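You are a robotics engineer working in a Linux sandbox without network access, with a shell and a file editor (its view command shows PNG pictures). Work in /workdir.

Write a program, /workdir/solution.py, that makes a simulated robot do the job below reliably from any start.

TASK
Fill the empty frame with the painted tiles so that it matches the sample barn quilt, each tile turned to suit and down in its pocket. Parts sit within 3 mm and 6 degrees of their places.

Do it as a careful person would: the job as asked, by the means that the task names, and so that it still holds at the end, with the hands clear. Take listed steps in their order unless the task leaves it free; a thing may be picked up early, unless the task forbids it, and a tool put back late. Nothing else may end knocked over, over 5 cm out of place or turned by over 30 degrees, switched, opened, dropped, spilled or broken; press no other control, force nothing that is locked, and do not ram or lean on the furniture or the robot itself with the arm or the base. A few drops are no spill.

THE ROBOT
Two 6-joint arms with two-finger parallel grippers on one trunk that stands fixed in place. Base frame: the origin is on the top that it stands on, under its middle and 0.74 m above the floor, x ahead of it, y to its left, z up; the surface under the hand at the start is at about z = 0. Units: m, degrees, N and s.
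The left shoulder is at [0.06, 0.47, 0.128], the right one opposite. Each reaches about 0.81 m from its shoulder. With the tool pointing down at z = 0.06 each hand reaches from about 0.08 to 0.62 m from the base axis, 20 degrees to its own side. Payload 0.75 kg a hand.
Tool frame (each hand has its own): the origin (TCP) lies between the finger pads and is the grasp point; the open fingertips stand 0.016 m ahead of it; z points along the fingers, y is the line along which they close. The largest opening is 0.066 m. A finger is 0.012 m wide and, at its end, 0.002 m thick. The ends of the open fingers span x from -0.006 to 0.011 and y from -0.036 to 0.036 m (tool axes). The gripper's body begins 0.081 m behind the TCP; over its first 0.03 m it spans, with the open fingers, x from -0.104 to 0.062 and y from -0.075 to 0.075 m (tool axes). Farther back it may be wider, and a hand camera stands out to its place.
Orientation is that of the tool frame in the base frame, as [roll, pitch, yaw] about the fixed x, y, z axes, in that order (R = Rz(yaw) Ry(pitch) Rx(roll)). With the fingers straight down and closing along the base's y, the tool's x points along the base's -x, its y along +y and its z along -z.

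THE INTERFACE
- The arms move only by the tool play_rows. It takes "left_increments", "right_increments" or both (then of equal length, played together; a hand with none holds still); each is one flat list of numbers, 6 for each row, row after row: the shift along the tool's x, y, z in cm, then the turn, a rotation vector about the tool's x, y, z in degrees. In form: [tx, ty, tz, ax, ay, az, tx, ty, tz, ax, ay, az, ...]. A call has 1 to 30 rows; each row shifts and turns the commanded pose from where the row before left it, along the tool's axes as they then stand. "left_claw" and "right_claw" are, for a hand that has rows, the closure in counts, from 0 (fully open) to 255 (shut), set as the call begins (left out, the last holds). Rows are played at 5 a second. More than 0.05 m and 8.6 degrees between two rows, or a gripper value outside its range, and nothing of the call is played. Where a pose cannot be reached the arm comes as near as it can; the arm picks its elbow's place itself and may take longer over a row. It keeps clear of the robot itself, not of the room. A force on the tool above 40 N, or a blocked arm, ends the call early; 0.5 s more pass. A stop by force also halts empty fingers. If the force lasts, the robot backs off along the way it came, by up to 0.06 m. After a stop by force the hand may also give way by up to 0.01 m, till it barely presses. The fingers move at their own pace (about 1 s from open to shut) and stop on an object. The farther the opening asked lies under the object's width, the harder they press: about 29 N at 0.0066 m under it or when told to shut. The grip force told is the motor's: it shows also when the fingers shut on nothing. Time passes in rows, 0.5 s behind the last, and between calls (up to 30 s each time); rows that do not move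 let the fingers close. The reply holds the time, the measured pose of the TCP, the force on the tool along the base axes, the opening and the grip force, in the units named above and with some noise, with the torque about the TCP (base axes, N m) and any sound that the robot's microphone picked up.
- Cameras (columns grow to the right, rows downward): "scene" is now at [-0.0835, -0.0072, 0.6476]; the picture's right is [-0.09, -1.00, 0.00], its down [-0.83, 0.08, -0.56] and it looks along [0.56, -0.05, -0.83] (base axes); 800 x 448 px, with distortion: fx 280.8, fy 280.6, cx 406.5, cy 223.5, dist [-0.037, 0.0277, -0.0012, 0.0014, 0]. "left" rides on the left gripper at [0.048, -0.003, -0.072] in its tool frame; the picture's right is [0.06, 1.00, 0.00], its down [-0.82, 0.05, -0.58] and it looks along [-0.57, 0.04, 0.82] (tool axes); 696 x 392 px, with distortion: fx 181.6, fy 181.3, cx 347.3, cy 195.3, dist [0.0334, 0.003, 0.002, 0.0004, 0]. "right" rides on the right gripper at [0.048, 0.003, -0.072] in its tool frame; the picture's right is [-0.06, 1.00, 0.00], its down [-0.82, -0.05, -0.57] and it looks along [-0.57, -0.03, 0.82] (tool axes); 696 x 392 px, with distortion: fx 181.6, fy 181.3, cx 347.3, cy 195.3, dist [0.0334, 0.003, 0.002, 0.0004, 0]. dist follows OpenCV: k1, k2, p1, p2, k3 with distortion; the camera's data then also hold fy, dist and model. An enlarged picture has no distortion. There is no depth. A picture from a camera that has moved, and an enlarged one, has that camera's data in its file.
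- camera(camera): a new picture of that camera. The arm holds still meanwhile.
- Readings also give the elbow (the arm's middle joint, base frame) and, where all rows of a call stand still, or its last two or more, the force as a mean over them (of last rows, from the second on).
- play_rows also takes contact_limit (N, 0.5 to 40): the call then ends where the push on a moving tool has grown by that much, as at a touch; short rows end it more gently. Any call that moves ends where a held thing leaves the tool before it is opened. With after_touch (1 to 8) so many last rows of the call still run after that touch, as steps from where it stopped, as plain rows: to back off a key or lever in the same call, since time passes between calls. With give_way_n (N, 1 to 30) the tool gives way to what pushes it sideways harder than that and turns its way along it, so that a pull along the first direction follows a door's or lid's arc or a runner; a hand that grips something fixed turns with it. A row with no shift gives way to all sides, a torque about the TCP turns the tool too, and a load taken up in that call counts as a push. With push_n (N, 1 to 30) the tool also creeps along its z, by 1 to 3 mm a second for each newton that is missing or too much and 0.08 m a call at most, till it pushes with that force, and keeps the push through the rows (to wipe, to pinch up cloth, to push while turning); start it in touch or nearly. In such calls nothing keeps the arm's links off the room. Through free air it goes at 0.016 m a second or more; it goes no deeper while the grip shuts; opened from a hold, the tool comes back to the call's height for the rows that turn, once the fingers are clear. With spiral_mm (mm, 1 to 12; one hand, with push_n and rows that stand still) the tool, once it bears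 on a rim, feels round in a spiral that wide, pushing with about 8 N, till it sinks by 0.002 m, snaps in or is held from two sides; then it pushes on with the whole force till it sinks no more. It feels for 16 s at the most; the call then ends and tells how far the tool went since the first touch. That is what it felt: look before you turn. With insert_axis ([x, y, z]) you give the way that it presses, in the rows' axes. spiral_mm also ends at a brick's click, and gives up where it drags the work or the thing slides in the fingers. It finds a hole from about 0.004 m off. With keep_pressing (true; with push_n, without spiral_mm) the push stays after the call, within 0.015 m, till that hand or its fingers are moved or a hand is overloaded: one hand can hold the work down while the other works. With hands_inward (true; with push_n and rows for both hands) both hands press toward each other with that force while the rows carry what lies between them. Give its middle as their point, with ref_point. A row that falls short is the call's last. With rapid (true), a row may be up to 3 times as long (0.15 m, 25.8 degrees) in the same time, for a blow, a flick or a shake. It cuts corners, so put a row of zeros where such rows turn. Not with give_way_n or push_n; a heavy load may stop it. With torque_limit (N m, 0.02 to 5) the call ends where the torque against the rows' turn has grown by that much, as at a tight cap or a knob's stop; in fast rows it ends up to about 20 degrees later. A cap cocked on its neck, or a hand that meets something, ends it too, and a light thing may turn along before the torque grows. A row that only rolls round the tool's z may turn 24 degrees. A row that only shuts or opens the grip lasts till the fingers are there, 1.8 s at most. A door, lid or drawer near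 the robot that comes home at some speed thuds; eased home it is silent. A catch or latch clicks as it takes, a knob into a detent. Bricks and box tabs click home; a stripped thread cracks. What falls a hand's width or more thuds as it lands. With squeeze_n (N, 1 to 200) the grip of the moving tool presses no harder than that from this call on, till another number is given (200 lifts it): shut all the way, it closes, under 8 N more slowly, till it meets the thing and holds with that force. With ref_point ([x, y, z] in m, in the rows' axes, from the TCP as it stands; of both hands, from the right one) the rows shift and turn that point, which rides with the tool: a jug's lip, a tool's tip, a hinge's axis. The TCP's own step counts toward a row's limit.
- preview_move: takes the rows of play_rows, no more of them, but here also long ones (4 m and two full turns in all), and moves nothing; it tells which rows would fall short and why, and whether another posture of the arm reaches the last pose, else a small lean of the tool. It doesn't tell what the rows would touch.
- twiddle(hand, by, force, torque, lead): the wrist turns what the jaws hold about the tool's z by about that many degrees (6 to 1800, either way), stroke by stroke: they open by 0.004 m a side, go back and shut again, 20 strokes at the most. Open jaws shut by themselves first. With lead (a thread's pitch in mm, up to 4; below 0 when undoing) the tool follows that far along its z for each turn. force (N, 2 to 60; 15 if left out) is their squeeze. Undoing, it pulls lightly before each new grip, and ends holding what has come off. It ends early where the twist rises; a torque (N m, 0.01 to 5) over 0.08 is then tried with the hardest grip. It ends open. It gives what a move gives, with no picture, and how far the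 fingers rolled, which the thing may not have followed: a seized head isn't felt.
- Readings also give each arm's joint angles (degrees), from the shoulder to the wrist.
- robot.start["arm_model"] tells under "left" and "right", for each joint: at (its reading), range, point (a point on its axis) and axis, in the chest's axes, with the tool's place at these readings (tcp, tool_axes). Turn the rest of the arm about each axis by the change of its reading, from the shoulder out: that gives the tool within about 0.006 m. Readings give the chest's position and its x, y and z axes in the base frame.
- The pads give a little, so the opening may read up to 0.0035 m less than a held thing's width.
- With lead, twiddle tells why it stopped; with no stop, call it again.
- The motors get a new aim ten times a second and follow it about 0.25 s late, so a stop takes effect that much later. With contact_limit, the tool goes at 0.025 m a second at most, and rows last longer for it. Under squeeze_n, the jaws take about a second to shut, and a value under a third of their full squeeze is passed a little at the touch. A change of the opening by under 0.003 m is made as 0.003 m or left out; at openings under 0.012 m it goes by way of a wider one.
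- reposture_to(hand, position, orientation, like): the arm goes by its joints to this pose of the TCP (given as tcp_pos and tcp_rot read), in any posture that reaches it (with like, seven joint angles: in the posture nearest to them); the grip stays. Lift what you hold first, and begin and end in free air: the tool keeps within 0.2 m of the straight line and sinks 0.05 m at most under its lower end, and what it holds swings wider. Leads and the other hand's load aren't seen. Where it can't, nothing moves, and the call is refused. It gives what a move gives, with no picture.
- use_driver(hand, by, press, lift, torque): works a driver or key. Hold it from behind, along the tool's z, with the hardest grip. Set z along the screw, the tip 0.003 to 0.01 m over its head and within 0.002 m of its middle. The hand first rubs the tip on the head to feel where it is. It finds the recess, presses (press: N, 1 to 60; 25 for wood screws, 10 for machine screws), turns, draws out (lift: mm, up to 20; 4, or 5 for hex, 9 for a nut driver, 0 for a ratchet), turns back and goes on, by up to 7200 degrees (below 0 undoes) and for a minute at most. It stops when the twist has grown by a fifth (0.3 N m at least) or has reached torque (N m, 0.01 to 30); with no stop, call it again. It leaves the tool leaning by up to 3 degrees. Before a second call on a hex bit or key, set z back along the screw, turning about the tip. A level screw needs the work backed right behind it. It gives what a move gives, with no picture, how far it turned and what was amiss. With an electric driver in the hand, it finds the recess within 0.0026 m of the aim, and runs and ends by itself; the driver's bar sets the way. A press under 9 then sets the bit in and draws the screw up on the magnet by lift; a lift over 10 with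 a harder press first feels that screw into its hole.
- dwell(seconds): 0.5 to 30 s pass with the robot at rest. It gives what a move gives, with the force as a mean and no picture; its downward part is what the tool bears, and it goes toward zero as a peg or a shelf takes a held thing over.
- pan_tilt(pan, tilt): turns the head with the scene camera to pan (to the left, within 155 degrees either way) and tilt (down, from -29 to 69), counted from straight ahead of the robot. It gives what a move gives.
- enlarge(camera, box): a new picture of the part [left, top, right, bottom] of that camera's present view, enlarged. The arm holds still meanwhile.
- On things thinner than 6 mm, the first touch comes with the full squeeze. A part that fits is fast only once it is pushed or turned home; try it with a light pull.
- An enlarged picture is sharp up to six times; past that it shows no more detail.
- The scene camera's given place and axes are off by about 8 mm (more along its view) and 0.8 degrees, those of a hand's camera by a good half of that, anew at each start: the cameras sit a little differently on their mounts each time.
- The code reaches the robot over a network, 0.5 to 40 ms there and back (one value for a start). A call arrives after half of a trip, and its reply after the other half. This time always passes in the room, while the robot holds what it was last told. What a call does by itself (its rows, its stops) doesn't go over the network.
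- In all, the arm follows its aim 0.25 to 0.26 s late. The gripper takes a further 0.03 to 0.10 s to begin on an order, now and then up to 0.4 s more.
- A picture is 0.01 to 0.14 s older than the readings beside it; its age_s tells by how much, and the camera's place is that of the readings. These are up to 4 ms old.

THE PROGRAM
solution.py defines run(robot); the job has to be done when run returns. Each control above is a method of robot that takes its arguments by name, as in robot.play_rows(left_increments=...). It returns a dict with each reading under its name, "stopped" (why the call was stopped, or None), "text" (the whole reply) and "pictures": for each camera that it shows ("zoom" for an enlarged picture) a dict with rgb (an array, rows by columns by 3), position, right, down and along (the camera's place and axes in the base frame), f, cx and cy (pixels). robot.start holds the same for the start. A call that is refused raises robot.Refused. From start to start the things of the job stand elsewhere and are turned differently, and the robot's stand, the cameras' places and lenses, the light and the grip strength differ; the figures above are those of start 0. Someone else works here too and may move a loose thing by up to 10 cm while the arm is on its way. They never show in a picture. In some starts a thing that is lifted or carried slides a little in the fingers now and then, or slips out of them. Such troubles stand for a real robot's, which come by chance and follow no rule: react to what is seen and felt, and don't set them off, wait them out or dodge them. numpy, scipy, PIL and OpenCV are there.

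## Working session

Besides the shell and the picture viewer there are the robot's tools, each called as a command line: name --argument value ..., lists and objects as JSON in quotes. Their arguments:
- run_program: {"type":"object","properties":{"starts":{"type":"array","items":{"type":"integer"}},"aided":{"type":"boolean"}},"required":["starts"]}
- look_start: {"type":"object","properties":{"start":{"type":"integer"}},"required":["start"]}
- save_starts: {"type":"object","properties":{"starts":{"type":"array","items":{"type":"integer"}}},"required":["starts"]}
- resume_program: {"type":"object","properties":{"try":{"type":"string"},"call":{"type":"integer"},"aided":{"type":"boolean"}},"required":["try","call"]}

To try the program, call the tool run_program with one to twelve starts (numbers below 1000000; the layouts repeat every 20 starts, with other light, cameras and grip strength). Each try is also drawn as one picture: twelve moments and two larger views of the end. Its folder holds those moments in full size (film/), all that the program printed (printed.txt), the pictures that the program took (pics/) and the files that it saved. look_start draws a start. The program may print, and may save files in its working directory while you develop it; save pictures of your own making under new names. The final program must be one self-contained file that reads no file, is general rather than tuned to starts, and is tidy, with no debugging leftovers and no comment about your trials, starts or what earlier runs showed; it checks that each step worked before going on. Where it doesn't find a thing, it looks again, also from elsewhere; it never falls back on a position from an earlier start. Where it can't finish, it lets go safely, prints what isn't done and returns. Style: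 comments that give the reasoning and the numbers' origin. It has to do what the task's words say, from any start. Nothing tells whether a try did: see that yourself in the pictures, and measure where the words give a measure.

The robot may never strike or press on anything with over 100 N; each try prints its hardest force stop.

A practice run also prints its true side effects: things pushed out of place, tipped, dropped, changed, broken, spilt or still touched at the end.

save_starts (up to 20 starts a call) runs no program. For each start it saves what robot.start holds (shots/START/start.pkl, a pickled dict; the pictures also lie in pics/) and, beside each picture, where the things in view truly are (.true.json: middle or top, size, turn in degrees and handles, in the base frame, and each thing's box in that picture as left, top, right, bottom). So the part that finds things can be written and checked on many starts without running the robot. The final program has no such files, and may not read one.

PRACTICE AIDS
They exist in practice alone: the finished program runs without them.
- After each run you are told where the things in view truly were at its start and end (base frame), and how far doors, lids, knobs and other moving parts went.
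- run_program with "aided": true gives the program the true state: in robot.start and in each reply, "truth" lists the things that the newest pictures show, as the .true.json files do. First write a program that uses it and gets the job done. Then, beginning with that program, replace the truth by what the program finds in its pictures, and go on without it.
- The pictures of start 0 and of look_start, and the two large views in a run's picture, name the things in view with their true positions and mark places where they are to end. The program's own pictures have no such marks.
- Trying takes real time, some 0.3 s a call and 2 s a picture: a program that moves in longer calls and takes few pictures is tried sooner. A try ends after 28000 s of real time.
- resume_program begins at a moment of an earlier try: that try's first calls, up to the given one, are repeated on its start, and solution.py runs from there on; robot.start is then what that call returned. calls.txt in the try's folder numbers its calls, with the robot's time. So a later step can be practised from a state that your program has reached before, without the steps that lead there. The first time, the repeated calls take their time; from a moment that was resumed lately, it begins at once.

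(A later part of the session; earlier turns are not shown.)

```bash
cd /workdir && sed -n 1,330p src/d_job.py
```

```text
# ------------------------------------------------------------------- the job

GRIP_DEPTH = 6 * MM     # deeper, a finger would meet the rim or jam between two tiles
DEEPEST_GRIP = 10.5 * MM    # with a finger on the rim, the tile is then still just in its pocket
RELEASE_OPENING = 43 * MM
ENTRY_GAP = 2.1 * MM    # between a tile's leading corner and its walls: three times the arm's scatter
HOVER = TILE_HEIGHT + 10 * MM       # of that corner over the floor, while the hand takes aim
FLAT = 4.5 * DEG        # a tile needs at least 6 degrees to stick in its pocket
LEANS = np.array([0, 10, -10, 20, -20, 30, -30]) * DEG
HAND = Block(np.eye(4), (-0.104, -0.075, -0.2), (0.075, 0.075, -0.085))     # from the fingertips
HAND_CORNERS = np.array(list(itertools.product(*zip(HAND.low, HAND.high))))
LOOSE_TOP = BOARD_Z + TILE_HEIGHT
SEARCH_PLACES = ((0.36, 0.46), (0.47, 0.27), (0.42, 0.08), (0.29, 0.05), (0.19, 0.1), (0.28, 0.3))
HANDOVER_COST = 3       # against about 1 for a stretched arm, a leaning hand or a tight gap
MOST_STEPS = 70         # the job takes some twenty, handovers included
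MOST_SETBACKS = 8       # in a row


class Tile:
    def __init__(self, kind, placed):
        self.kind, self.pose = kind, placed


def grip_pose(side, lean):
    """The fingertips in the tile's frame: on one of its four sides, leaning
    about the line along which they close."""
    return pose(-UP * GRIP_DEPTH, UP * side * np.pi / 2) @ DOWN @ pose(turn=(0, lean, 0))


def at_travel_height(tips):
    return shifted(tips, UP * max(0, TRAVEL_Z - tips[2, 3]))


def at_rim(pocket):
    """Whether the pocket touches the rim, along the frame's x and along its y."""
    return np.isin(pocket, (0, 3))


def near_any(placed, tiles, distance=0.012):
    return any(np.linalg.norm(tile.pose[:2, 3] - placed[:2, 3]) < distance for tile in tiles)


class Job:
    def __init__(self, robot):
        self.robot = robot
        self.arms = [Arm(robot, "left"), Arm(robot, "right")]
        self.head = np.eye(4)   # how the head camera is off its stated seat
        self.overview = self.frame = self.pattern = self.sample = None
        self.loose = []
        self.seated = {}
        self.failures = []      # (place, arm, what) of attempts that did not work
        self.surveyed = False   # nothing has been touched since the last survey

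    # The head camera

    def head_view(self, low, high):
        """An enlarged view of a box of the room."""
        corners = np.array(list(itertools.product(*zip(low, high))))
        pixels = self.overview.project(corners)
        size = self.overview.free.shape[::-1]
        box = np.r_[np.maximum(pixels.min(0), 0), np.minimum(pixels.max(0), size)]
        picture = self.robot.enlarge(camera="scene", box=box.astype(int).tolist())["pictures"]["zoom"]
        return View(picture, camera_pose(picture) @ self.head)

    def find_frame_and_sample(self):
        for pan, tilt in ((0, 54), (-8, 48), (8, 60), (5, 50)):
            self.robot.pan_tilt(pan=pan, tilt=tilt)
            picture = self.robot.camera(camera="scene")["pictures"]["scene"]
            self.overview, self.head = View(picture, camera_pose(picture)), np.eye(4)
            view = self.head_view((0.14, -0.22, 0), (0.48, 0.22, 0.03))
            guess = spot_frame(view, pose((0.31, 0, FLOOR_Z)), (0.09, 0.14), np.arange(-24, 25, 3) * DEG)
            fit = fit_edges(view, guess, frame_edges, (5, 3, 2, 1, 1), guess, spread(20, 3))
            if fit.share < 0.5:
                continue
            # The frame lies level on the board, which shows how the camera is off.
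            self.frame = pose((*fit.pose[:2, 3], FLOOR_Z), UP * yaw_of(fit.pose))
            self.head = inverse(view.camera) @ self.frame @ inverse(fit.pose) @ view.camera
            sample = read_sample(self.head_view((0.52, -0.26, 0), (0.72, 0.26, 0.25)))
            if sample:
                self.pattern, self.sample = sample
                return
        raise Trouble("the frame or the sample was not found")

    def seat(self, pocket, frame=None):
        """The pose of the tile that belongs in the pocket."""
        frame = self.frame if frame is None else frame
        return frame @ pose(pocket_middle(pocket) + UP * TILE_HEIGHT, UP * self.pattern[pocket][1])

    def tiles(self):
        return self.loose + list(self.seated.values())

    def blocks(self, but=None):
        return [tile_block(tile.pose) for tile in self.tiles() if tile is not but]

    def missing_kinds(self):
        wanted = [kind for kind, _ in self.pattern.values()]
        known = [tile.kind for tile in self.tiles()]
        return [kind for kind in KEY_COLOURS if known.count(kind) < wanted.count(kind)]

    def add_tiles(self, view, middle, half):
        """Adds the loose tiles that the view shows with their tops in a patch round middle."""
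        view.hide(apply(self.sample, (SIDES + np.roll(SIDES, 1, 0)) * 2.1 * PITCH))
        view = view.behind(self.blocks() + frame_blocks(self.frame))
        found = []
        for kind in self.missing_kinds():
            for guess in spot_tiles(view, kind, middle, half):
                if not near_any(guess, self.tiles()):
                    fit = fit_tile(view, guess, kind, spread((10, 10, 8), 15))
                    found.append((fit.share, Tile(kind, fit.pose)))
        for share, tile in sorted(found, key=lambda entry: -entry[0]):
            # Halves of neighbouring tiles can look like one more tile between them,
            # so one that overlaps others has to be seen all round.
            overlaps = near_any(tile.pose, self.tiles(), 0.034)
            if share > (0.85 if overlaps else 0.6) and not near_any(tile.pose, self.tiles()):
                self.loose.append(tile)

    def check_seated(self, view):
        """Takes tiles off the list of seated ones if the view does not show them so."""
        fits = {pocket: fit_tile(view.behind(self.blocks(tile) + frame_blocks(self.frame)),
                                 tile.pose, tile.kind, spread((3, 3, 1), 5))
                for pocket, tile in self.seated.items()}
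        offs = {pocket: twist(self.seat(pocket), fit.pose) for pocket, fit in fits.items() if fit.share > 0.6}
        # What all tiles are off by is the camera's error.
        common = np.median([np.zeros(2)] + [off[:2] for off in offs.values()], axis=0)
        for pocket, fit in fits.items():
            off = offs.get(pocket)
            if off is None:
                del self.seated[pocket]
            elif np.linalg.norm(off[:2] - common) > 3 * MM or np.abs(off[3:]).max() > FLAT:
                self.loose.append(Tile(self.seated.pop(pocket).kind, fit.pose))

    def search(self, arm, former):
        """Has a hand look from above for missing tiles on its side of the table,
        first where they last lay. It sees a strip from 0.09 behind it to 0.05 ahead."""
        places = [tile.pose[:2, 3] + (0.02, 0) for tile in former if tile.pose[1, 3] * arm.outwards > 0
                  and not near_any(tile.pose, self.tiles())]
        places += [(x, y * arm.outwards) for x, y in SEARCH_PLACES]
        for x, y in places:
            tips = arm.drawn_in(pose((np.clip(x, 0.19, 0.47), y, 0.12)) @ DOWN)
            if self.missing_kinds() and arm.elbow_out(tips) < FOOT_EDGE and self.crowding(arm, tips) < 2:
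                arm.travel(tips, FULL_OPENING)
                self.add_tiles(arm.look(WIDE_VIEW), (*tips[:2, 3], LOOSE_TOP), (0.16, 0.24))
        arm.park()

    def survey(self):
        """Checks that the seated tiles are still there and finds all the others."""
        for arm in self.arms:
            arm.park()
        former, self.loose = self.loose, []
        middle = self.frame[:3, 3]
        view = self.head_view(middle - (0.13, 0.13, 0), middle + (0.13, 0.13, 0.04))
        self.check_seated(view)
        self.add_tiles(view, middle + UP * (TILE_HEIGHT + DIVIDER_HEIGHT / 2), (HALF_FRAME, HALF_FRAME))
        for side in (1, -1):
            if self.missing_kinds():
                self.add_tiles(self.head_view((0.07, -0.04 * side, 0), (0.62, 0.58 * side, 0.03)),
                               (0.34, 0.28 * side, LOOSE_TOP), (0.27, 0.3))
        for arm in self.arms:
            self.search(arm, former)
        self.surveyed = True

    # Calibration

    def calibrate(self, arm):
        """Finds the fingertips in the hand's picture, then looks at the frame from all round."""
        for y, z in ((0.3, 0.16), (0.36, 0.12), (0.22, 0.2), (0.46, 0.1)):
            arm.travel(pose((0.33, y * arm.outwards, z)) @ DOWN, FULL_OPENING)
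            if arm.find_fingers():
                break
        else:
            raise Trouble(f"the {arm.side} fingertips were not found")
        good = 0
        # Shift from the frame's middle towards this arm's side, height, yaw and lean.
        for x, y, z, yaw, lean in ((-0.02, 0.06, 0.15, 0, 0), (0, 0.08, 0.1, -90, -15), (0.05, 0.05, 0.08, -160, 0),
                                   (-0.05, 0.03, 0.07, 60, 12), (-0.04, 0.07, 0.06, -30, 0),
                                   (-0.04, 0.05, 0.13, -45, 0), (0, 0.06, 0.12, -120, 0)):
            place = np.r_[self.frame[0, 3] + x, self.frame[1, 3] + y * arm.outwards, z]
            target = pose(place, UP * yaw * DEG * arm.outwards) @ DOWN @ pose(turn=(0, lean * DEG, 0))
            arm.travel(arm.drawn_in(target))
            view = arm.look()
            near = 0.05 if good == 0 else 0.018
            guess = spot_frame(view, self.frame, (near, near), yaw_of(self.frame) + np.arange(-8, 9, 2) * DEG,
                               np.arange(-2, 3) * near / 4)
            fit = fit_edges(view, guess, frame_edges, (7, 5, 3, 2, 1, 1), guess, spread(15, 4))
            if fit.share > 0.55 and fit.count > 60:
                arm.learn_errors(fit, self.frame)
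                good += 1
            if good == 4:
                break
        if good < 3:
            raise Trouble(f"the {arm.side} hand's camera did not find the frame")
        arm.park()

    # Planning

    def failed(self, placed, arm, what):
        return sum(np.linalg.norm(place - placed[:2, 3]) < 0.015 and (who, did) == (arm, what)
                   for place, who, did in self.failures)

    def crowding(self, arm, tips):
        """0 while the gripper's body is well clear of the tiles' tops, the easel and the
        wall; growing as it comes near; infinite where it might touch them, the
        arm's own foot or the pole of the head camera."""
        body, corners = Block(tips, HAND.low, HAND.high), apply(tips, HAND_CORNERS)
        easel = apply(self.sample, [(x, y, 0) for x in np.arange(-0.1, 0.12, 0.03)
                                    for y in np.arange(-0.1, 0.11, 0.04)])
        columns = [(*foot, z) for foot in (arm.shoulder()[:2], (-0.025, 0)) for z in (0.05, 0.1, 0.15, 0.2)]
        gaps = np.array([corners[:, 2].min() - LOOSE_TOP, body.distance(easel).min()])
        if gaps.min() < 0.008 or body.distance(columns).min() < 0.07:
            return np.inf
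        overhang = np.abs(corners[:, 1]).max() - abs(arm.shoulder()[1]) - FOOT_EDGE
        return np.sum((np.maximum(0, 0.028 - gaps) / 0.005) ** 2) + (max(0, overhang) / 0.03) ** 2

    def finger_room(self, tile, side):
        """The widest opening, up to 56 mm, at which the fingers pass the tile's neighbours."""
        foot = pose(self.sample[:3, 3] * (1, 1, 0), UP * yaw_of(self.sample))
        blocks = [tile_block(other.pose) for other in self.tiles() if other is not tile
                  and np.linalg.norm(other.pose[:3, 3] - tile.pose[:3, 3]) < 0.08]
        blocks += frame_blocks(self.frame) + [Block(foot, (-0.06, -0.115, 0), (0.1, 0.115, 0.05))]
        for opening in np.arange(56, 43, -2) * MM:
            points = np.vstack([finger_points(opening, end, *np.meshgrid((-1, 1), (0, 1), (0, GRIP_DEPTH, 0.02)))
                                .reshape(-1, 3) for end in (-1, 1)])
            points = apply(tile.pose @ grip_pose(side, 0), points)
            if min(block.distance(points).min() for block in blocks) > 1.5 * MM:
                break
        return opening

    def pick_costs(self, arm, tile):
        """{(side, lean): cost} of the grips with which the arm can take the tile."""
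        costs = {}
        if np.linalg.norm(tile.pose[:3, 3] - arm.shoulder()) > 0.75:
            return costs
        for side in range(4):
            tightness = (56 * MM - self.finger_room(tile, side)) / (6 * MM)
            for lean in LEANS:
                tips = tile.pose @ grip_pose(side, lean)
                cost = max(arm.strain(tips), arm.strain(at_travel_height(tips)))
                cost += self.crowding(arm, tips) + (lean / (20 * DEG)) ** 2
                if cost < np.inf and tilt_of(tips) < 40 * DEG:
                    costs[side, lean] = cost / 2 + tightness ** 2 + 2 * self.failed(tile.pose, arm, ("pick", side))
        return costs

    def place_costs(self, arm, pocket):
        """{(side, lean): cost} of the grips with which the arm can fill the pocket.

        A hand that leans by 20 degrees rises or sinks as it slides the tile to
        its walls, which is worse than a handover.
        """
        costs = {}
        seat = self.seat(pocket)
        for side, lean in itertools.product(range(4), LEANS[:5]):
            tips = self.entry(arm, pocket, self.frame, ENTRY_GAP, 0) @ grip_pose(side, lean)
            cost = max(arm.strain(tips), arm.strain(at_travel_height(tips)))
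            if cost < np.inf:
                beside = sum(near_any(shifted(seat, end * PITCH * tips[:3, 1]), self.seated.values())
                             for end in (-1, 1))
                costs[side, lean] = (cost + 0.5 * beside + abs(lean / (10 * DEG)) ** 3
                                     + 4 * self.failed(seat, arm, ("insert", side % 2)))
        return costs

    def best_way(self, picks, places):
        """(cost, arm, grip, direct): straight into the pocket, or else to be handed over."""
        ways = [(np.inf, None, None, False)]
        easiest = min([cost for costs in places.values() for cost in costs.values()], default=0)
        for arm, costs in picks.items():
            for grip, cost in costs.items():
                ways.append((cost + places[arm].get(grip, np.inf), arm, grip, True))
                ways.append((cost + HANDOVER_COST + easiest, arm, grip, False))
        return min(ways, key=lambda way: way[0])

    def pick_options(self, tile):
        return {arm: self.pick_costs(arm, tile) for arm in self.arms}

    def place_options(self, pocket):
        return {arm: self.place_costs(arm, pocket) if pocket else {} for arm in self.arms}

    def plan(self):
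        """The next pocket and its tile.

        Pockets are filled row by row, so that one finger always has a free
        side. Tiles are shared out so that few have to change hands.
        """
        empty = [pocket for pocket in POCKETS if pocket not in self.seated]
        for pocket in empty:
            kind = self.pattern[pocket][0]
            tiles = [tile for tile in self.loose if tile.kind == kind]
            pockets = [p for p in empty if self.pattern[p][0] == kind]
            places = [self.place_options(p) for p in pockets]
            # When tiles are short, the earlier pockets get them.
            costs = np.array([[min(self.best_way(picks, place)[0] + 20 * k, 1000) for k, place in enumerate(places)]
                              for picks in map(self.pick_options, tiles)]).reshape(len(tiles), len(pockets))
            for t, p in zip(*linear_sum_assignment(costs)):
                if pockets[p] == pocket and costs[t, p] < 1000:
                    return pocket, tiles[t]
        raise Trouble("no tile in reach for the empty pockets")

    def take_turn(self, arm):
        """Only one arm at a time works over the board."""
        for other in self.arms:
            if other is not arm:
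                other.park()

    # Taking and carrying

    def refind(self, arm, tile, search):
        """Measures a loose tile with the hand's camera."""
        view = arm.look().behind(self.blocks(tile) + frame_blocks(self.frame))
        guesses = [tile.pose]
        if search:
            for guess in spot_tiles(view, tile.kind, tile.pose[:3, 3], (0.025, 0.025)):
                turn = UP * wrapped(yaw_of(guess) - yaw_of(tile.pose))
                guesses.insert(0, pose(guess[:3, 3], pose(turn=turn)[:3, :3] @ tile.pose[:3, :3]))
        best = Fit(tile.pose, 0.0, 0, None)
        for guess in guesses:
            best = max(best, fit_tile(view, guess, tile.kind, spread(10, 12)), key=lambda fit: fit.share)
            if best.share > 0.85:
                break
        if best.share < 0.65 or abs(wrapped(yaw_of(best.pose) - yaw_of(tile.pose))) > 20 * DEG:
            raise Trouble(f"the {tile.kind} tile is not where it was")
        tile.pose = best.pose

    def pick(self, arm, tile, grip):
        """Looks from above, again from close by, and takes the tile."""
        hold = grip_pose(*grip)
        self.take_turn(arm)
        self.failures.append((tile.pose[:2, 3], arm, ("pick", grip[0])))
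        opening = self.finger_room(tile, grip[0])
        arm.travel(at_travel_height(tile.pose @ pose(UP * 0.03) @ hold if tile.pose[2, 3] > 0.04
                                    else tile.pose @ hold), opening)
```

```bash
cd /workdir && sed -n 331,600p src/d_job.py; ls runs | tr '\n' ' '; ls tmp
```

```text
        self.refind(arm, tile, search=True)
        arm.move((tile.pose @ pose(UP * (GRIP_DEPTH + 9 * MM)) @ hold, 7 * MM))
        self.refind(arm, tile, search=False)
        self.surveyed = False
        if opening < 50 * MM:
            arm.place(tile.pose @ pose(UP * (GRIP_DEPTH + 3 * MM)) @ hold, 2 * MM, 0.6 * MM)
        if arm.lower(tile.pose @ hold, 3 * MM, 1.3 * MM) > 2.5 * MM:
            raise Trouble("the fingers did not get down beside the tile")
        slip = difference(inverse(hold), inverse(arm.tips()) @ tile.pose)
        # Closing centres the tile and squares it with the pads.
        arm.tile, arm.held = tile, inverse(hold) @ pose(slip[:3] * (1 - np.abs(hold[:3, 1]).round()))
        self.loose.remove(tile)
        arm.set_opening(0)
        if not arm.grips():
            raise Trouble("the fingers did not close on the tile's sides")
        self.failures.pop()

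    def measure_held(self, arm, view):
        """Measures the held tile, which may have slid or tipped between the pads."""
        tips = arm.tips()
        across = np.abs(arm.held[1, :3]).round()
        sigma = np.r_[5 * MM - 4.3 * MM * across, 1.5 * DEG + 8 * DEG * across]
        fit = fit_tile(view, tips @ arm.held, arm.tile.kind, sigma)
        for slide in (8 * MM, -8 * MM, 15 * MM, -15 * MM):
            if fit.share < 0.75:
                other = fit_tile(view, tips @ pose((slide, 0, 0)) @ arm.held, arm.tile.kind, 2 * sigma)
                fit = max(fit, other, key=lambda f: f.share)
        if fit.share < 0.6 or not arm.grips():
            raise Trouble("the tile does not sit in the fingers")
        arm.held = inverse(tips) @ fit.pose

    def let_go(self, arm, opening):
        arm.set_opening(opening)
        arm.tile = None
        here = arm.tips()
        arm.move((here @ pose(-UP * 8 * MM), 3 * MM), (arm.drawn_in(shifted(here, UP * 0.028), 0), 7 * MM))

    def set_down(self, arm):
        """Lays the held tile on the table before the board, where both arms reach."""
        tile = arm.tile

        def cost(spot):
            tips = spot @ inverse(arm.held)
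            room = min([0.075] + [np.linalg.norm(spot[:2, 3] - other.pose[:2, 3]) for other in self.loose])
            return (arm.strain(at_travel_height(tips)) + min(8, self.crowding(arm, tips))
                    + ((0.075 - room) / 0.007) ** 2 + 3 * self.failed(spot, arm, "set down")
                    + 10 * abs(spot[1, 3]) + 0.2 * abs(yaw_of(tips @ DOWN)))

        # 0.172 from the frame's middle, a tile is just clear of the board's edge.
        spot = min((pose((self.frame[0, 3] - 0.172, y, TILE_HEIGHT), UP * yaw)
                    for y in np.arange(-5, 6) * 0.03 for yaw in np.arange(0, 360, 15) * DEG), key=cost)
        self.failures.append((spot[:2, 3], arm, "set down"))
        arm.travel(shifted(spot, UP * 0.012) @ inverse(arm.held))
        with contextlib.suppress(Trouble):      # it has to be put down even so
            self.measure_held(arm, arm.look())
        # The table is known by the hand's staying behind its aim.
        for depth in (5, 10, 15):
            arm.move((shifted(spot, -UP * depth * MM) @ inverse(arm.held), 2.5 * MM), fine=True)
            if (arm.tips() @ arm.held)[2, 3] > spot[2, 3] - (depth - 3) * MM:
                break
        tile.pose = arm.tips() @ arm.held
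        arm.play([arm.joints + arm.band(arm.joints)[0]])
        self.loose.append(tile)
        self.let_go(arm, 52 * MM)
        self.failures.pop()

    # Seating

    def measure_frame(self, view, tile_pose):
        """The frame as the arm's model places it near this pose."""
        others = [tile_block(other, 1.5 * MM) for other in [tile_pose] + [tile.pose for tile in self.loose]]
        return refit_frame(view.behind(others), self.frame, [self.seat(pocket, np.eye(4)) for pocket in self.seated])

    def entry(self, arm, pocket, frame, gaps, height, most_tilt=np.inf):
        """The tile tipped towards one corner, which stands gaps off its two walls
        and height over the floor.

        The corner points to a rim if there is one: that is high enough to guide
        an almost level tile. Towards a divider it takes 6 degrees to get the
        corner in before the far edge touches down.
        """
        low = np.where(at_rim(pocket), np.sign(pocket_middle(pocket)[:2]), (-1, arm.outwards))
        tilts = np.minimum(np.where(at_rim(pocket), 3, 6) * DEG, most_tilt)
        corner = pocket_middle(pocket) + np.r_[low * (HALF_POCKET - gaps), height]
        return (frame @ pose(corner, np.cross(UP, np.r_[low * tilts, 0]))
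                @ pose(np.r_[-low * HALF_TILE, TILE_HEIGHT], UP * self.pattern[pocket][1]))

    def take_aim(self, arm):
        """Measures the held tile and the frame in one picture; returns the frame."""
        view = arm.look()
        self.measure_held(arm, view)
        fit = self.measure_frame(view, arm.tips() @ arm.held)
        if fit.share < 0.5 or fit.count < 25:
            return self.frame
        in_hand = inverse(arm.tips()) @ fit.pose
        arm.learn_errors(fit, self.frame)
        return arm.tips() @ in_hand

    def slide_in(self, arm, pocket, frame, firmness):
        """Lowers one corner into the pocket, slides it to the walls, and goes down along them."""
        def tips_at(*entry):
            return self.entry(arm, pocket, frame, *entry) @ inverse(arm.held)

        rims = at_rim(pocket)
        # Aiming three times the arm's scatter beyond a wall presses on it with 2 to 3 N.
        beyond = -np.where(rims, 2.2, 3) * MM * firmness
        arm.place(tips_at(ENTRY_GAP, TILE_HEIGHT + 3 * MM), 3 * MM, 1.2 * MM)
        arm.place(tips_at(ENTRY_GAP, RIM_HEIGHT + 2 * MM), 2.5 * MM, 0.9 * MM)
        # Each slide is made 3 mm under its wall's top, with the far edge still clear.
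        if rims.any():
            height = RIM_HEIGHT - 3.3 * MM
            arm.lower(tips_at(ENTRY_GAP, height), 2 * MM, 1 * MM)
        if not rims.all():
            height = DIVIDER_HEIGHT - 2.8 * MM
            arm.lower(tips_at(np.where(rims, beyond, ENTRY_GAP), height), 1.5 * MM, 0.8 * MM, slide=rims.any())
        arm.move((arm.level(tips_at(beyond, height)), 1.5 * MM), (tips_at(beyond, 2.5 * MM, 3 * DEG), 1.5 * MM),
                 (tips_at(0.3 * MM, -1.5 * MM, 1.5 * DEG), 2 * MM), fine=True)

    def insert(self, arm, pocket, grip):
        """Seats the held tile; it is let go only once all its corners are down."""
        tile = arm.tile
        self.failures.append((self.seat(pocket)[:2, 3], arm, ("insert", grip[0] % 2)))
        arm.travel(self.entry(arm, pocket, self.frame, ENTRY_GAP, HOVER) @ inverse(arm.held))
        for firmness in (1, 1.5, 1, 2):
            frame = self.take_aim(arm)
            shift = difference(grip_pose(*grip), inverse(arm.held))
            if inverse(arm.held)[2, 3] < -DEEPEST_GRIP or abs(shift[4]) > 12 * DEG:
                raise Trouble("the tile has shifted too far in the fingers")
            self.slide_in(arm, pocket, frame, firmness)
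            self.measure_held(arm, arm.look().behind(self.blocks() + frame_blocks(frame)))
            heights = apply(inverse(frame), foot_corners(arm.tips() @ arm.held))[:, 2]
            if heights.max() < DIVIDER_HEIGHT - 1.1 * MM:    # the measure is good to a millimetre
                break
            arm.move((shifted(arm.tips(), UP * (HOVER - heights.min())), 4 * MM))
        else:
            raise Trouble("the tile does not go into its pocket")
        tile.pose = arm.tips() @ arm.held
        self.let_go(arm, RELEASE_OPENING)
        if not self.confirm(arm, tile, pocket):
            raise Trouble("the tile does not lie flat in its pocket")
        self.failures.pop()

    def confirm(self, arm, tile, pocket):
        """Counts the tile as seated if the hand's camera shows it flat in its pocket."""
        view = arm.look()
        frame = self.measure_frame(view, tile.pose).pose
        seat = self.seat(pocket, frame)
        view = view.behind(self.blocks(tile) + frame_blocks(frame))
        fit = fit_tile(view, seat, tile.kind, spread(5, 8))
        if fit.share < 0.85:
            fit = max(fit, fit_tile(view, tile.pose, tile.kind, spread(5, 8)), key=lambda f: f.share)
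        if fit.share < 0.6:
            return False
        # A tile that lies on the dividers stands 4 to 8 mm high.
        off = difference(seat, fit.pose)
        if np.abs(off[:3]).max() > 3 * MM or np.abs(off[3:]).max() > FLAT:
            tile.pose = fit.pose
            return False
        if tile in self.loose:
            self.loose.remove(tile)
        tile.pose, self.seated[pocket] = self.seat(pocket), tile
        return True

    def inspect(self, tile, pocket):
        """Has the nearer hand look whether a tile that the head saw at its pocket is down in it."""
        above = [(arm, shifted(self.seat(pocket) @ grip_pose(side, lean), UP * 0.032))
                 for arm in self.arms for side in range(4) for lean in LEANS[:3]]
        arm, tips = min(above, key=lambda way: way[0].strain(at_travel_height(way[1])) + 10 * tilt_of(way[1]))
        self.take_turn(arm)
        arm.travel(tips, 50 * MM)
        return self.confirm(arm, tile, pocket)

    def own_pocket(self, tile):
        """The empty pocket at which the tile lies, if it is the right one and rightly turned."""
        for pocket in POCKETS:
            seat = self.seat(pocket)
            if (pocket not in self.seated and self.pattern[pocket][0] == tile.kind
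                    and near_any(seat, [tile]) and abs(difference(seat, tile.pose)[5]) < 15 * DEG):
                return pocket
        return None

    # The course of the job

    def carry(self, tile, pocket):
        """Takes the tile to its pocket, or else to the table between the arms."""
        _, arm, grip, direct = self.best_way(self.pick_options(tile), self.place_options(pocket))
        if arm is None:
            raise Trouble(f"the {tile.kind} tile is out of reach")
        self.pick(arm, tile, grip)
        if direct:
            self.insert(arm, pocket, grip)
        else:
            self.set_down(arm)

    def step(self):
        """Clears a stray tile off the frame, else reseats one, else fills the next pocket."""
        on_frame = [tile for tile in self.loose
                    if np.abs((inverse(self.frame) @ tile.pose)[:2, 3]).max() < 2 * PITCH + 1.2 * HALF_TILE]
        strays = [tile for tile in on_frame if self.own_pocket(tile) is None]
        if strays:
            self.carry(max(strays, key=lambda stray: stray.pose[2, 3]), None)
            self.survey()       # it may have hidden others
        elif on_frame:
            tile, pocket = on_frame[0], self.own_pocket(on_frame[0])
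            if not self.inspect(tile, pocket):
                self.carry(tile, pocket)
        else:
            pocket, tile = self.plan()
            self.carry(tile, pocket)

    def free_hands(self):
        """Puts down whatever is still held and takes both arms out of the way."""
        for arm in self.arms:
            if arm.tile and not arm.grips():
                # It has slipped out, or is pinched askew at the place where it lay.
                arm.tile = None
                arm.set_opening(max(arm.gap + 6 * MM, 12 * MM))
            arm.regain_command()
            if arm.tile:
                self.set_down(arm)
        for arm in self.arms:
            arm.park()
            arm.reposture(arm.parking)      # a stop changes the command of the resting arm, too

    def do(self):
        for arm in self.arms:
            arm.reposture(arm.parking)
        self.find_frame_and_sample()
        for arm in self.arms:
            self.calibrate(arm)
        setbacks, upset = 0, True
        for _ in range(MOST_STEPS):
            done = len(self.seated)
            try:
                if upset or (done == len(POCKETS) and not self.surveyed):
                    self.free_hands()
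                    self.survey()
                    upset = False
                if len(self.seated) == len(POCKETS):
                    return
                self.step()
            except (Trouble, self.robot.Refused) as trouble:
                print("Looking again:", trouble)
                setbacks, upset = setbacks + 1, True
            if len(self.seated) > done:
                setbacks = 0
            if setbacks == MOST_SETBACKS:
                return


def run(robot):
    job = Job(robot)
    try:
        job.do()
    except (Trouble, robot.Refused) as trouble:
        print("Stopped:", trouble)
    for _ in range(4):
        with contextlib.suppress(Trouble, robot.Refused):
            job.free_hands()
            break
    missing = [pocket for pocket in POCKETS if pocket not in job.seated]
    print(f"Not done: pockets (row, column) {missing}." if missing else "The quilt is complete.")
002_start1 003_start0 004_start0 005_start0 006_start0 007_start0 007_start10 007_start13 007_start16 007_start17 007_start3 007_start7 007_start9 008_start3 009_start0 009_start10 009_start16 009_start3 010_start0 010_start10 010_start16 010_start3 011_start0 011_start10 011_start16 011_start3 012_start21 012_start22 012_start24 012_start25 012_start26 012_start28 012_start3 012_start31 013_start25 014_start23 014_start27 014_start32 014_start33 014_start34 014_start35 014_start38 014_start39 014_start42 014_start45 014_start46 014_start51 015_start40 015_start41 015_start44 015_start47 015_start48 015_start49 015_start50 015_start52 015_start53 015_start54 015_start55 015_start56 D_011_start0.pkl
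D_011_start10.pkl
D_011_start16.pkl
D_011_start3.pkl
a.png
b.png
base.py
cal0.pkl
cal0.py
cal1.py
cams.py
cases.py
col.py
cover.py
d2.py
d3.py
d4.py
dump.py
dump2.py
dumpf.py
dyn.py
exp_tail.py
f1.py
f1_0.pkl
f1_1.pkl
f2.py
f3.py
f4.py
f5.py
ff
ff.py
ffref.pkl
fing.py
geo0.py
held.py
hy.py
hy2.py
lag.py
lag2.py
lag3.py
m0.png
m1.png
m2.png
m20.png
m3.png
m4.png
mont.py
o1.txt
o2.txt
ov.py
ov2.py
pattern.pkl
pics.py
plan.py
plot.py
q1.py
q10.py
q11.py
q12.py
q13.py
q2.py
q3.py
q4.py
q5.py
q6.py
q7.py
q8.py
q9.py
r1.py
r2.py
r3.py
replay.py
s1.py
set
sets.pkl
show.py
t1.py
t2.py
tries.py
v1.py
v2.py
v3.py
v4.py
v5.py
x.npy
```

```bash
cd /workdir && cat tmp/tries.py && OMP_NUM_THREADS=1 python tmp/tries.py '015_*' | cut -c1-220 | head -120
```

```text
"""tries.py GLOB [all]: one line per insertion attempt."""
import sys,glob,re
n=f=0
for d in sorted(glob.glob('runs/'+sys.argv[1])):
    cur=None
    for l in open(d+'/trace.txt'):
        if ' TRY ' in l: cur=[l.strip()]
        elif cur and 'slide' in l: cur.append(l.strip())
        elif cur and ('RESULT' in l or 'PRINT' in l):
            z=[float(x) for x in re.search(r'RESULT.* z \[(.*?)\]',l).group(1).split()] if 'RESULT' in l else [99]
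            n+=1; bad=max(z)>5.0; f+=bad
            if bad or 'all' in sys.argv: print(d[9:],cur[0],len(cur)-1,re.sub(r' +',' ',l[l.find('change'):].strip()),'FAIL'*bad)
            cur=None
print(n,f)
start40 513 TRY (3, 1) left close x el 73 tilt 17 1 9 change [ 0. -0. -0. -0.2 -0.3 -0.1] RESULT gap [0.8 1.5] far [-0.1 -0.2] z [3.8 4.6 4.7 5.5] yaw 0.4 FAIL
start41 136 TRY (0, 2) right close x el 61 tilt 16 1 7 change [ 0.8 -0.1 -1.3 -1.5 -4.1 -0. ] RESULT gap [-4.5 -0. ] far [5.8 0.8] z [13. 12.6 11.9 11.5] yaw -0.4 FAIL
start41 146 TRY (0, 2) right close x el 58 tilt 13 1.5 7 change [-0.5 0.1 0.4 0.6 0.6 0.2] RESULT gap [0.1 2.8] far [ 0.8 -1.5] z [2.8 4.1 4.7 6. ] yaw 0.3 FAIL
start44 114 TRY (0, 1) left close x el 60 tilt 17 1 7 change [ 0.7 -0.1 -1.2 -0.7 -7.9 -0.1] RESULT gap [-7.5 2.9] far [ 8.4 -1.8] z [14.7 15.6 11.1 12. ] yaw -0.0 FAIL
start44 124 TRY (0, 1) left close x el 54 tilt 13 1.5 6 change [ 0.2 0.1 -0.4 -0. -0.7 0.1] RESULT gap [-0.1 2.3] far [ 1.1 -1.2] z [3.8 4.9 4.5 5.6] yaw -0.1 FAIL
start44 165 TRY (0, 3) right close x el 74 tilt 4 1 4 change [-0.7 -0.1 -0.6 -0.4 6.4 0.3] RESULT gap [0.7 1.3] far [0.5 0. ] z [0.3 1.2 5.7 6.6] yaw -0.2 FAIL
start50 270 TRY (1, 3) right close y el 75 tilt 7 1 7 change [ 0. 0. -0. -0. 0.1 -0. ] RESULT gap [-0. 0.7] far [1. 0.4] z [2.9 4.2 4.3 5.6] yaw -0.1 FAIL
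start53 213 TRY (1, 1) left close x el 65 tilt 9 1 6 change [ 0.2 0. 0. 0.1 -3.7 -0.2] RESULT gap [-0.7 1.2] far [1.6 0.1] z [0.5 1.6 4.2 5.3] yaw 0.2 FAIL
start53 483 TRY (3, 0) right close x el 66 tilt 9 1 10 change [-4.9 -0.5 -6.8 -1.8 25.3 0.8] RESULT gap [ 9. -6.8] far [-6.8 9.9] z [37.9 38.7 53.4 54.2] yaw -1.6 FAIL
start53 537 TRY (3, 0) right close y el 53 tilt 4 1 6 change [-0.1 0. -0.3 0.1 0.9 -0.1] RESULT gap [ 0.6 -1.1] far [0.5 2.1] z [3.8 5.6 5.2 7. ] yaw -0.1 FAIL
start53 546 TRY (3, 0) right close y el 53 tilt 3 1.5 4 change [-0.1 0.1 -0.3 0.1 1. -0.1] RESULT gap [0.3 0.5] far [0.7 0.7] z [4.3 6.1 5.9 7.7] yaw 0.1 FAIL
start53 553 TRY (3, 0) right close y el 51 tilt 2 1 4 change [-0. 0.1 -0.1 0.5 -3.5 -0.4] RESULT gap [ 1.3 -0.1] far [-0.3 1.1] z [10.6 9.3 11.5 10.2] yaw 0.1 FAIL
start53 560 TRY (3, 0) right close y el 50 tilt 2 2 4 change [-0.1 0. -0.4 0. 1.5 -0.2] RESULT gap [3.3 0.7] far [-2.4 0.6] z [5.4 7.7 7.2 9.5] yaw 0.3 FAIL
start53 605 TRY (3, 1) left close y el 77 tilt 7 1 6 change [ 0. -0. -0.3 -0. 1.4 0.1] RESULT gap [0.3 2.2] far [ 0.9 -1.4] z [6. 6.3 7.6 7.9] yaw -0.2 FAIL
start54 126 TRY (0, 3) right close x el 63 tilt 5 1 4 change [-0.2 -0. 0.1 0.1 0.7 0.1] RESULT gap [0.7 1. ] far [0.4 0. ] z [4.2 5.4 5.8 7. ] yaw -0.1 FAIL
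start54 207 TRY (0, 3) right close x el 63 tilt 4 1 4 change [-0.2 -0.1 0.1 0.1 0.3 0.1] RESULT gap [0.7 1.3] far [ 0.4 -0.3] z [4.1 5.3 5.6 6.8] yaw -0.2 FAIL
198 16
```

```bash
cd /workdir && grep -n -A14 "TRY (0, 3)" runs/015_start54/trace.txt | cut -c1-200 | head -60; echo; grep -n -A14 "TRY (3, 1)" runs/015_start53/trace.txt | cut -c1-200 | head -40; echo; grep -n -A10 "TRY (0, 3)" runs/015_start44/trace.txt | cut -c1-200 | head -30
```

```text
138:126 TRY (0, 3) right close x el 63 tilt 5 1
139-127   slide 1 gap [3.1 2.6] far [-2.2 -1.4] z [19.1 21.2 21.  23.2] yaw 0.2 err [-1.1  0.5 -2. ] el 65 F [2.0, 2.0, 1.9]
140-128   slide 1 gap [2.8 2.3] far [-1.9 -1.1] z [13.1 15.3 15.2 17.3] yaw 0.2 err [-0.8  0.1 -0.4] el 65 F [0.1, -0.1, 2.9]
141-129   slide 1 gap [2.3 3.1] far [-1.2 -1.9] z [ 8.2 10.3 10.3 12.4] yaw 0.1 err [-0.2  0.9  0. ] el 66 F [0.3, 1.0, 2.6]
142-130   slide 3 gap [0.7 0.3] far [0.3 0.8] z [4.4 5.6 5.5 6.7] yaw 0.1 err [-0.4 -0.1  6. ] el 66 F [-12.2, -16.3, 7.3]
143-131     tile 0.98 44 [-0.  -0.2 -0.1  0.7  0.1 -0.1] z 38.7
144-131   held [ 0.4 -0.3 -7.1] change [-0.2 -0.   0.1  0.1  0.7  0.1] RESULT gap [0.7 1. ] far [0.4 0. ] z [4.2 5.4 5.8 7. ] yaw -0.1
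145-132   claw 43 43.3 0.6 [381.2 -48.9  27.2]
146-133   move r [381. -49.  55.] err [-0.2  0.9 -0.5  0.2 -0.   0.2] el 63 F [0.9, 1.5, -4.6] gap 42.8  2
147-134     tile 1.0 56 [ 0.3 -2.1  2.3  8.7  0.4 -0.1] z 35.5
148-134 CONFIRM False
149-134 PRINT Looking again: the tile does not lie flat in its pocket
150-136   move r [ 330. -420.  240.] err [ 0.7 -0.5  1.7 -0.1 -0.3 -0.1] el 101 F [0.4, -0.4, -4.1] gap 42.8  3
151-138     headtile 0.93 52 [ 2.8  0.9  0.1 -0.6  1.5 -0.4] z 33.1
152-138     headtile 0.94 51 [2.8 0.8 0.2 0.2 1.5 0. ] z 33.2
--
228:207 TRY (0, 3) right close x el 63 tilt 4 1
229-208   slide 1 gap [2.4 2.7] far [-1.5 -1.5] z [20.8 22.8 22.9 24.8] yaw 0.2 err [-0.4  0.6 -0.3] el 64 F [0.7, 2.4, 3.4]
230-209   slide 1 gap [2.4 2.4] far [-1.5 -1.1] z [13.7 15.7 15.8 17.7] yaw 0.3 err [-0.4  0.2  0.1] el 65 F [-0.2, 1.1, 2.3]
231-210   slide 1 gap [2.7 2.8] far [-1.7 -1.6] z [ 7.   9.1  9.  11.1] yaw 0.1 err [-0.7  0.7 -1.2] el 65 F [-2.0, -1.8, 1.5]
232-211   slide 3 gap [0.7 0.5] far [0.3 0.5] z [4.4 5.5 5.6 6.7] yaw -0.0 err [-0.4  0.2  6. ] el 66 F [-10.7, -13.2, 7.1]
233-212     tile 1.0 45 [-0.1 -0.1 -0.1  0.3  0.1 -0.1] z 38.6
234-212   held [ 0.2 -0.3 -7.2] change [-0.2 -0.1  0.1  0.1  0.3  0.1] RESULT gap [0.7 1.3] far [ 0.4 -0.3] z [4.1 5.3 5.6 6.8] yaw -0.2
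235-213   claw 43 43.0 0.2 [381.1 -48.6  27.3]
236-214   move r [381. -49.  55.] err [-0.4  0.7 -0.1  0.2 -0.   0.3] el 63 F [1.2, -0.3, -5.1] gap 42.8  2
237-215     tile 1.0 56 [ 0.2 -2.1  2.3  8.7  0.3 -0.1] z 35.5
238-215 CONFIRM False
239-215 PRINT Looking again: the tile does not lie flat in its pocket
240-217   move r [ 330. -420.  240.] err [ 0.6 -0.1  2.4 -0.1 -0.3  0.1] el 101 F [0.9, 1.2, -3.6] gap 42.8  3
241-219     headtile 0.95 53 [ 2.8  0.9  0.1 -0.7  1.5 -0.3] z 33.1
242-219     headtile 0.93 50 [ 2.9  0.8  0.2 -0.1  1.4  0. ] z 33.2
--
300:271 TRY (0, 3) right close y el 60 tilt 4 1
301-272   slide 1 gap [3.2 1.8] far [-2.1 -0.7] z [19.6 21.8 21.8 24. ] yaw 0.0 err [-1.1 -0.3 -1.3] el 60 F [1.8, 2.9, 2.5]
302-273   slide 1 gap [2.7 1.9] far [-1.6 -0.7] z [13.1 15.3 15.2 17.4] yaw 0.1 err [-0.6 -0.2 -0.4] el 61 F [-0.1, 0.3, 2.1]
303-274   slide 1 gap [2.4 2.2] far [-1.4 -0.9] z [ 7.7  9.9  9.8 12. ] yaw 0.2 err [-0.3 -0.  -0.5] el 61 F [1.2, 2.2, 2.5]
304-275   slide 3 gap [0.2 1.3] far [ 0.7 -0.2] z [0.3 1.5 1.6 2.8] yaw 0.1 err [0.1 0.9 2. ] el 62 F [-5.0, -5.8, 3.1]
305-276     tile 0.98 42 [ 0.  -0.  -0.1 -0.1 -0.1 -0.1] z 34.2
306-276   held [-0.  -0.2 -6. ] change [-0.1 -0.   0.1  0.1 -0.1  0.1] RESULT gap [0.3 1.2] far [ 0.7 -0.2] z [0.5 1.6 1.7 2.7] yaw 0.0
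307-277   claw 43 42.6 0.1 [380.6 -48.6  28.1]
308-278   move r [381. -49.  56.] err [ 0.3  0.1 -0.  -0.1 -0.2 -0. ] el 59 F [1.6, 0.3, -3.9] gap 42.8  2
309-279     tile 0.96 51 [ 0.5 -0.1  0.  -0.3 -0.7  0. ] z 32.9
310-279 CONFIRM True
311-279 PICK left teal [468. 395.  22.] tilt 1 1 0 t 565.4
312-280   move r [ 330. -420.  240.] err [-0.1 -0.1  3.6 -0.2 -0.5  0.1] el 101 F [1.0, 0.5, -3.9] gap 42.8  3
313-281   move l [468. 396.  70.] err [-0.7 -0.  -0.4  0.2 -0.2 -0.1] el 93 F [-6.6, 0.3, -1.2] gap 55.9  3
314-282     tile 0.28 23 [ 7.1  5.2 -7.3 12.7  5.7 25.3] z 15.0

764:605 TRY (3, 1) left close y el 77 tilt 7 1
765-606   slide 1 gap [1.3 1.1] far [-0.1  0.2] z [20.9 22.9 25.  27. ] yaw -0.1 err [-0.8  0.9 -0.2] el 77 F [-0.3, 1.2, 2.4]
766-607   slide 1 gap [2.4 1.6] far [-1.2 -0.3] z [12.6 14.7 17.  19.1] yaw -0.0 err [ 0.3  0.5 -0.8] el 78 F [-0.3, -1.5, 3.2]
767-608   slide 1 gap [3.1 3.4] far [-1.9 -2. ] z [ 9.4 11.6 13.9 16.1] yaw -0.0 err [ 1.  -1.2  1.4] el 78 F [-1.1, 1.3, 2.9]
768-609   slide 1 gap [2.9 1.3] far [-1.8 -0. ] z [ 7.2  9.3 11.3 13.4] yaw -0.0 err [0.8 0.8 0.1] el 78 F [0.0, 1.7, 2.1]
769-610   slide 2 gap [0.6 1.5] far [ 0.5 -0.1] z [ 5.9  8.   9.9 12. ] yaw 0.1 err [2.9 0.6 0.5] el 79 F [4.5, -7.7, 1.7]
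770-611   slide 3 gap [0.9 2.1] far [ 0.3 -1.2] z [5.2 6.5 6.8 8.1] yaw -0.2 err [ 0.4 -1.7  7.1] el 73 F [-4.3, 9.5, 7.2]
771-612     tile 1.0 41 [-0.   0.   0.3  0.   1.4 -0.1] z 40.0
772-612   held [-1.3  0.2 -7.5] change [ 0.  -0.  -0.3 -0.   1.4  0.1] RESULT gap [0.3 2.2] far [ 0.9 -1.4] z [6.  6.3 7.6 7.9] yaw -0.2
773-613   move l [248. -15.  54.] err [ 0.4  0.2 -0.4  0.2 -0.1 -0. ] el 71 F [-0.4, -0.4, -3.8] gap 39.0  1
774-614     tile 0.96 51 [ 0.2  0.  -0.4  0.2 -0.3  0. ] z 61.1
775-614   held [-1.5  0.3 -7.1] change [-0.2  0.1  0.4 -0.2 -0.3 -0. ] 
776-614   frame l 0.87 58 [-0.4  0.4  0.1 -0.  -0.  -0.3]
777:614 TRY (3, 1) left close y el 71 tilt 2 1.5
778-615   slide 1 gap [2.1 1.6] far [-0.9 -0.3] z [21.8 24.  26.  28.3] yaw -0.1 err [-0.1  0.5  0.9] el 78 F [4.5, -10.6, -0.7]
779-616   slide 1 gap [1.2 1.6] far [-0.1 -0.3] z [13.5 15.5 17.8 19.9] yaw -0.0 err [-0.9  0.5  0. ] el 79 F [0.3, 0.2, 2.2]
780-617   slide 1 gap [2.8 3.3] far [-1.6 -1.9] z [ 8.4 10.5 12.7 14.8] yaw 0.0 err [ 0.7 -1.1  0.3] el 79 F [-2.5, 7.2, 0.1]
781-618   slide 2 gap [0.9 1.7] far [ 0.1 -0.1] z [ 7.   9.3 11.  13.2] yaw 0.3 err [4.2 0.5 1.7] el 79 F [2.9, -4.4, 1.8]
782-619   slide 2 gap [0.8 1.7] far [ 0.2 -0.2] z [ 6.4  8.6 10.5 12.7] yaw 0.1 err [4.1 0.4 2.5] el 79 F [2.5, -4.1, 0.6]
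783-620   slide 2 gap [0.8 2.8] far [ 0.1 -1.2] z [ 5.4  7.6  9.7 11.9] yaw 0.3 err [ 4.2 -0.6  2.5] el 80 F [2.3, -5.4, 1.6]
784-621   slide 3 gap [0.7 0.7] far [0.3 0.4] z [-0.4  0.8  0.8  2. ] yaw 0.1 err [ 0.4 -0.4  1.2] el 74 F [-3.1, 8.3, -0.3]
785-622     tile 0.95 37 [-0.2 -0.2  0.6  0.2  0.8  0.1] z 34.2
786-622   held [-1.3  0.1 -7.7] change [ 0.2 -0.2 -0.6 -0.2  0.8 -0.1] RESULT gap [0.  0.8] far [0.9 0.3] z [0.4 0.9 1.4 2. ] yaw 0.1
787-623   claw 43 42.9 0.1 [248.  -16.   28.3]
788-624   move l [248. -16.  56.] err [-0.8  1.8 -0.4  0.2  0.1  0.1] el 72 F [0.0, -0.3, -4.2] gap 42.9  2
789-625     tile 0.96 50 [ 0.1 -0.5  0.3  0.3  0.1  0.1] z 33.4
790-625 CONFIRM True
791-625 PICK right blue [ 203. -270.   23.] tilt 1 0 0 t 1313.8

182:165 TRY (0, 3) right close x el 74 tilt 4 1
183-166   slide 1 gap [1.7 2.4] far [-0.6 -1.3] z [21.4 23.6 23.5 25.7] yaw 0.1 err [0.4 0.3 0.4] el 75 F [0.6, 0.8, 2.3]
184-167   slide 1 gap [2.4 2.2] far [-1.3 -1.1] z [13.9 16.1 16.  18.2] yaw -0.0 err [-0.3  0.1  0.4] el 76 F [0.9, 1.0, 2.1]
185-168   slide 1 gap [2.5 1.8] far [-1.3 -0.8] z [ 7.9 10.1 10.  12.2] yaw -0.1 err [-0.3 -0.2 -0.2] el 76 F [1.4, 1.0, 2.6]
186-169   slide 3 gap [ 1.6 -0.7] far [-0.7  1.9] z [1.7 2.7 2.7 3.7] yaw 0.2 err [-1.4 -1.1  3.2] el 77 F [-2.7, -3.0, 11.2]
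187-170     tile 1.0 44 [-0.  -0.8  0.6  6.4 -0.3 -0.5] z 36.3
188-170   held [-1.1 -0.2 -6.4] change [-0.7 -0.1 -0.6 -0.4  6.4  0.3] RESULT gap [0.7 1.3] far [0.5 0. ] z [0.3 1.2 5.7 6.6] yaw -0.2
189-171   claw 43 42.8 0.1 [382.1 -81.1  29.9]
190-172   move r [382. -81.  58.] err [-0.5  0.1 -1.8  0.1  0.   0. ] el 75 F [-0.1, 1.4, -3.4] gap 42.8  2
191-173     tile 1.0 56 [ 0.3 -2.   2.6  8.6  0.5 -0.2] z 35.7
192-173 CONFIRM False
--
250:225 TRY (0, 3) right close x el 74 tilt 4 1
251-226   slide 1 gap [2.1 2.3] far [-1.1 -1.1] z [21.2 23.2 23.3 25.3] yaw 0.1 err [-0.1  0.2  0.2] el 74 F [-5.6, -6.6, -1.4]
252-227   slide 1 gap [1.9 2.3] far [-0.8 -1.1] z [13.8 16.  16.  18.2] yaw 0.1 err [0.2 0.1 0.4] el 74 F [1.2, 1.7, 2.3]
253-228   slide 1 gap [1.6 2.8] far [-0.5 -1.7] z [ 8.2 10.3 10.5 12.6] yaw -0.0 err [0.5 0.6 0.1] el 75 F [1.2, 1.8, 3.5]
254-229   slide 3 gap [1.8 0.4] far [-1.   0.8] z [0.2 1.4 1.4 2.6] yaw 0.2 err [-1.6 -0.1  1.9] el 76 F [-5.5, -4.3, 5.4]
255-230     tile 1.0 42 [-0.  -0.  -0.  -0.3  0.1  0. ] z 34.1
256-230   held [-1.5 -0.1 -4.8] change [-0.  -0.   0.   0.1 -0.3  0. ] RESULT gap [0.8 0.9] far [0.1 0.4] z [-0.3  1.1  0.7  2.1] yaw 0.3
257-231   claw 43 42.8 0.1 [382.1 -79.4  29.6]
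258-232   move r [382. -79.  58.] err [ 0.5  0.4 -0.6  0.  -0.1  0.1] el 73 F [1.2, 0.6, -4.1] gap 42.8  2
259-233     tile 0.98 52 [ 0.2  0.1 -0.1 -0.1 -0.1 -0. ] z 32.9
260-233 CONFIRM True
```

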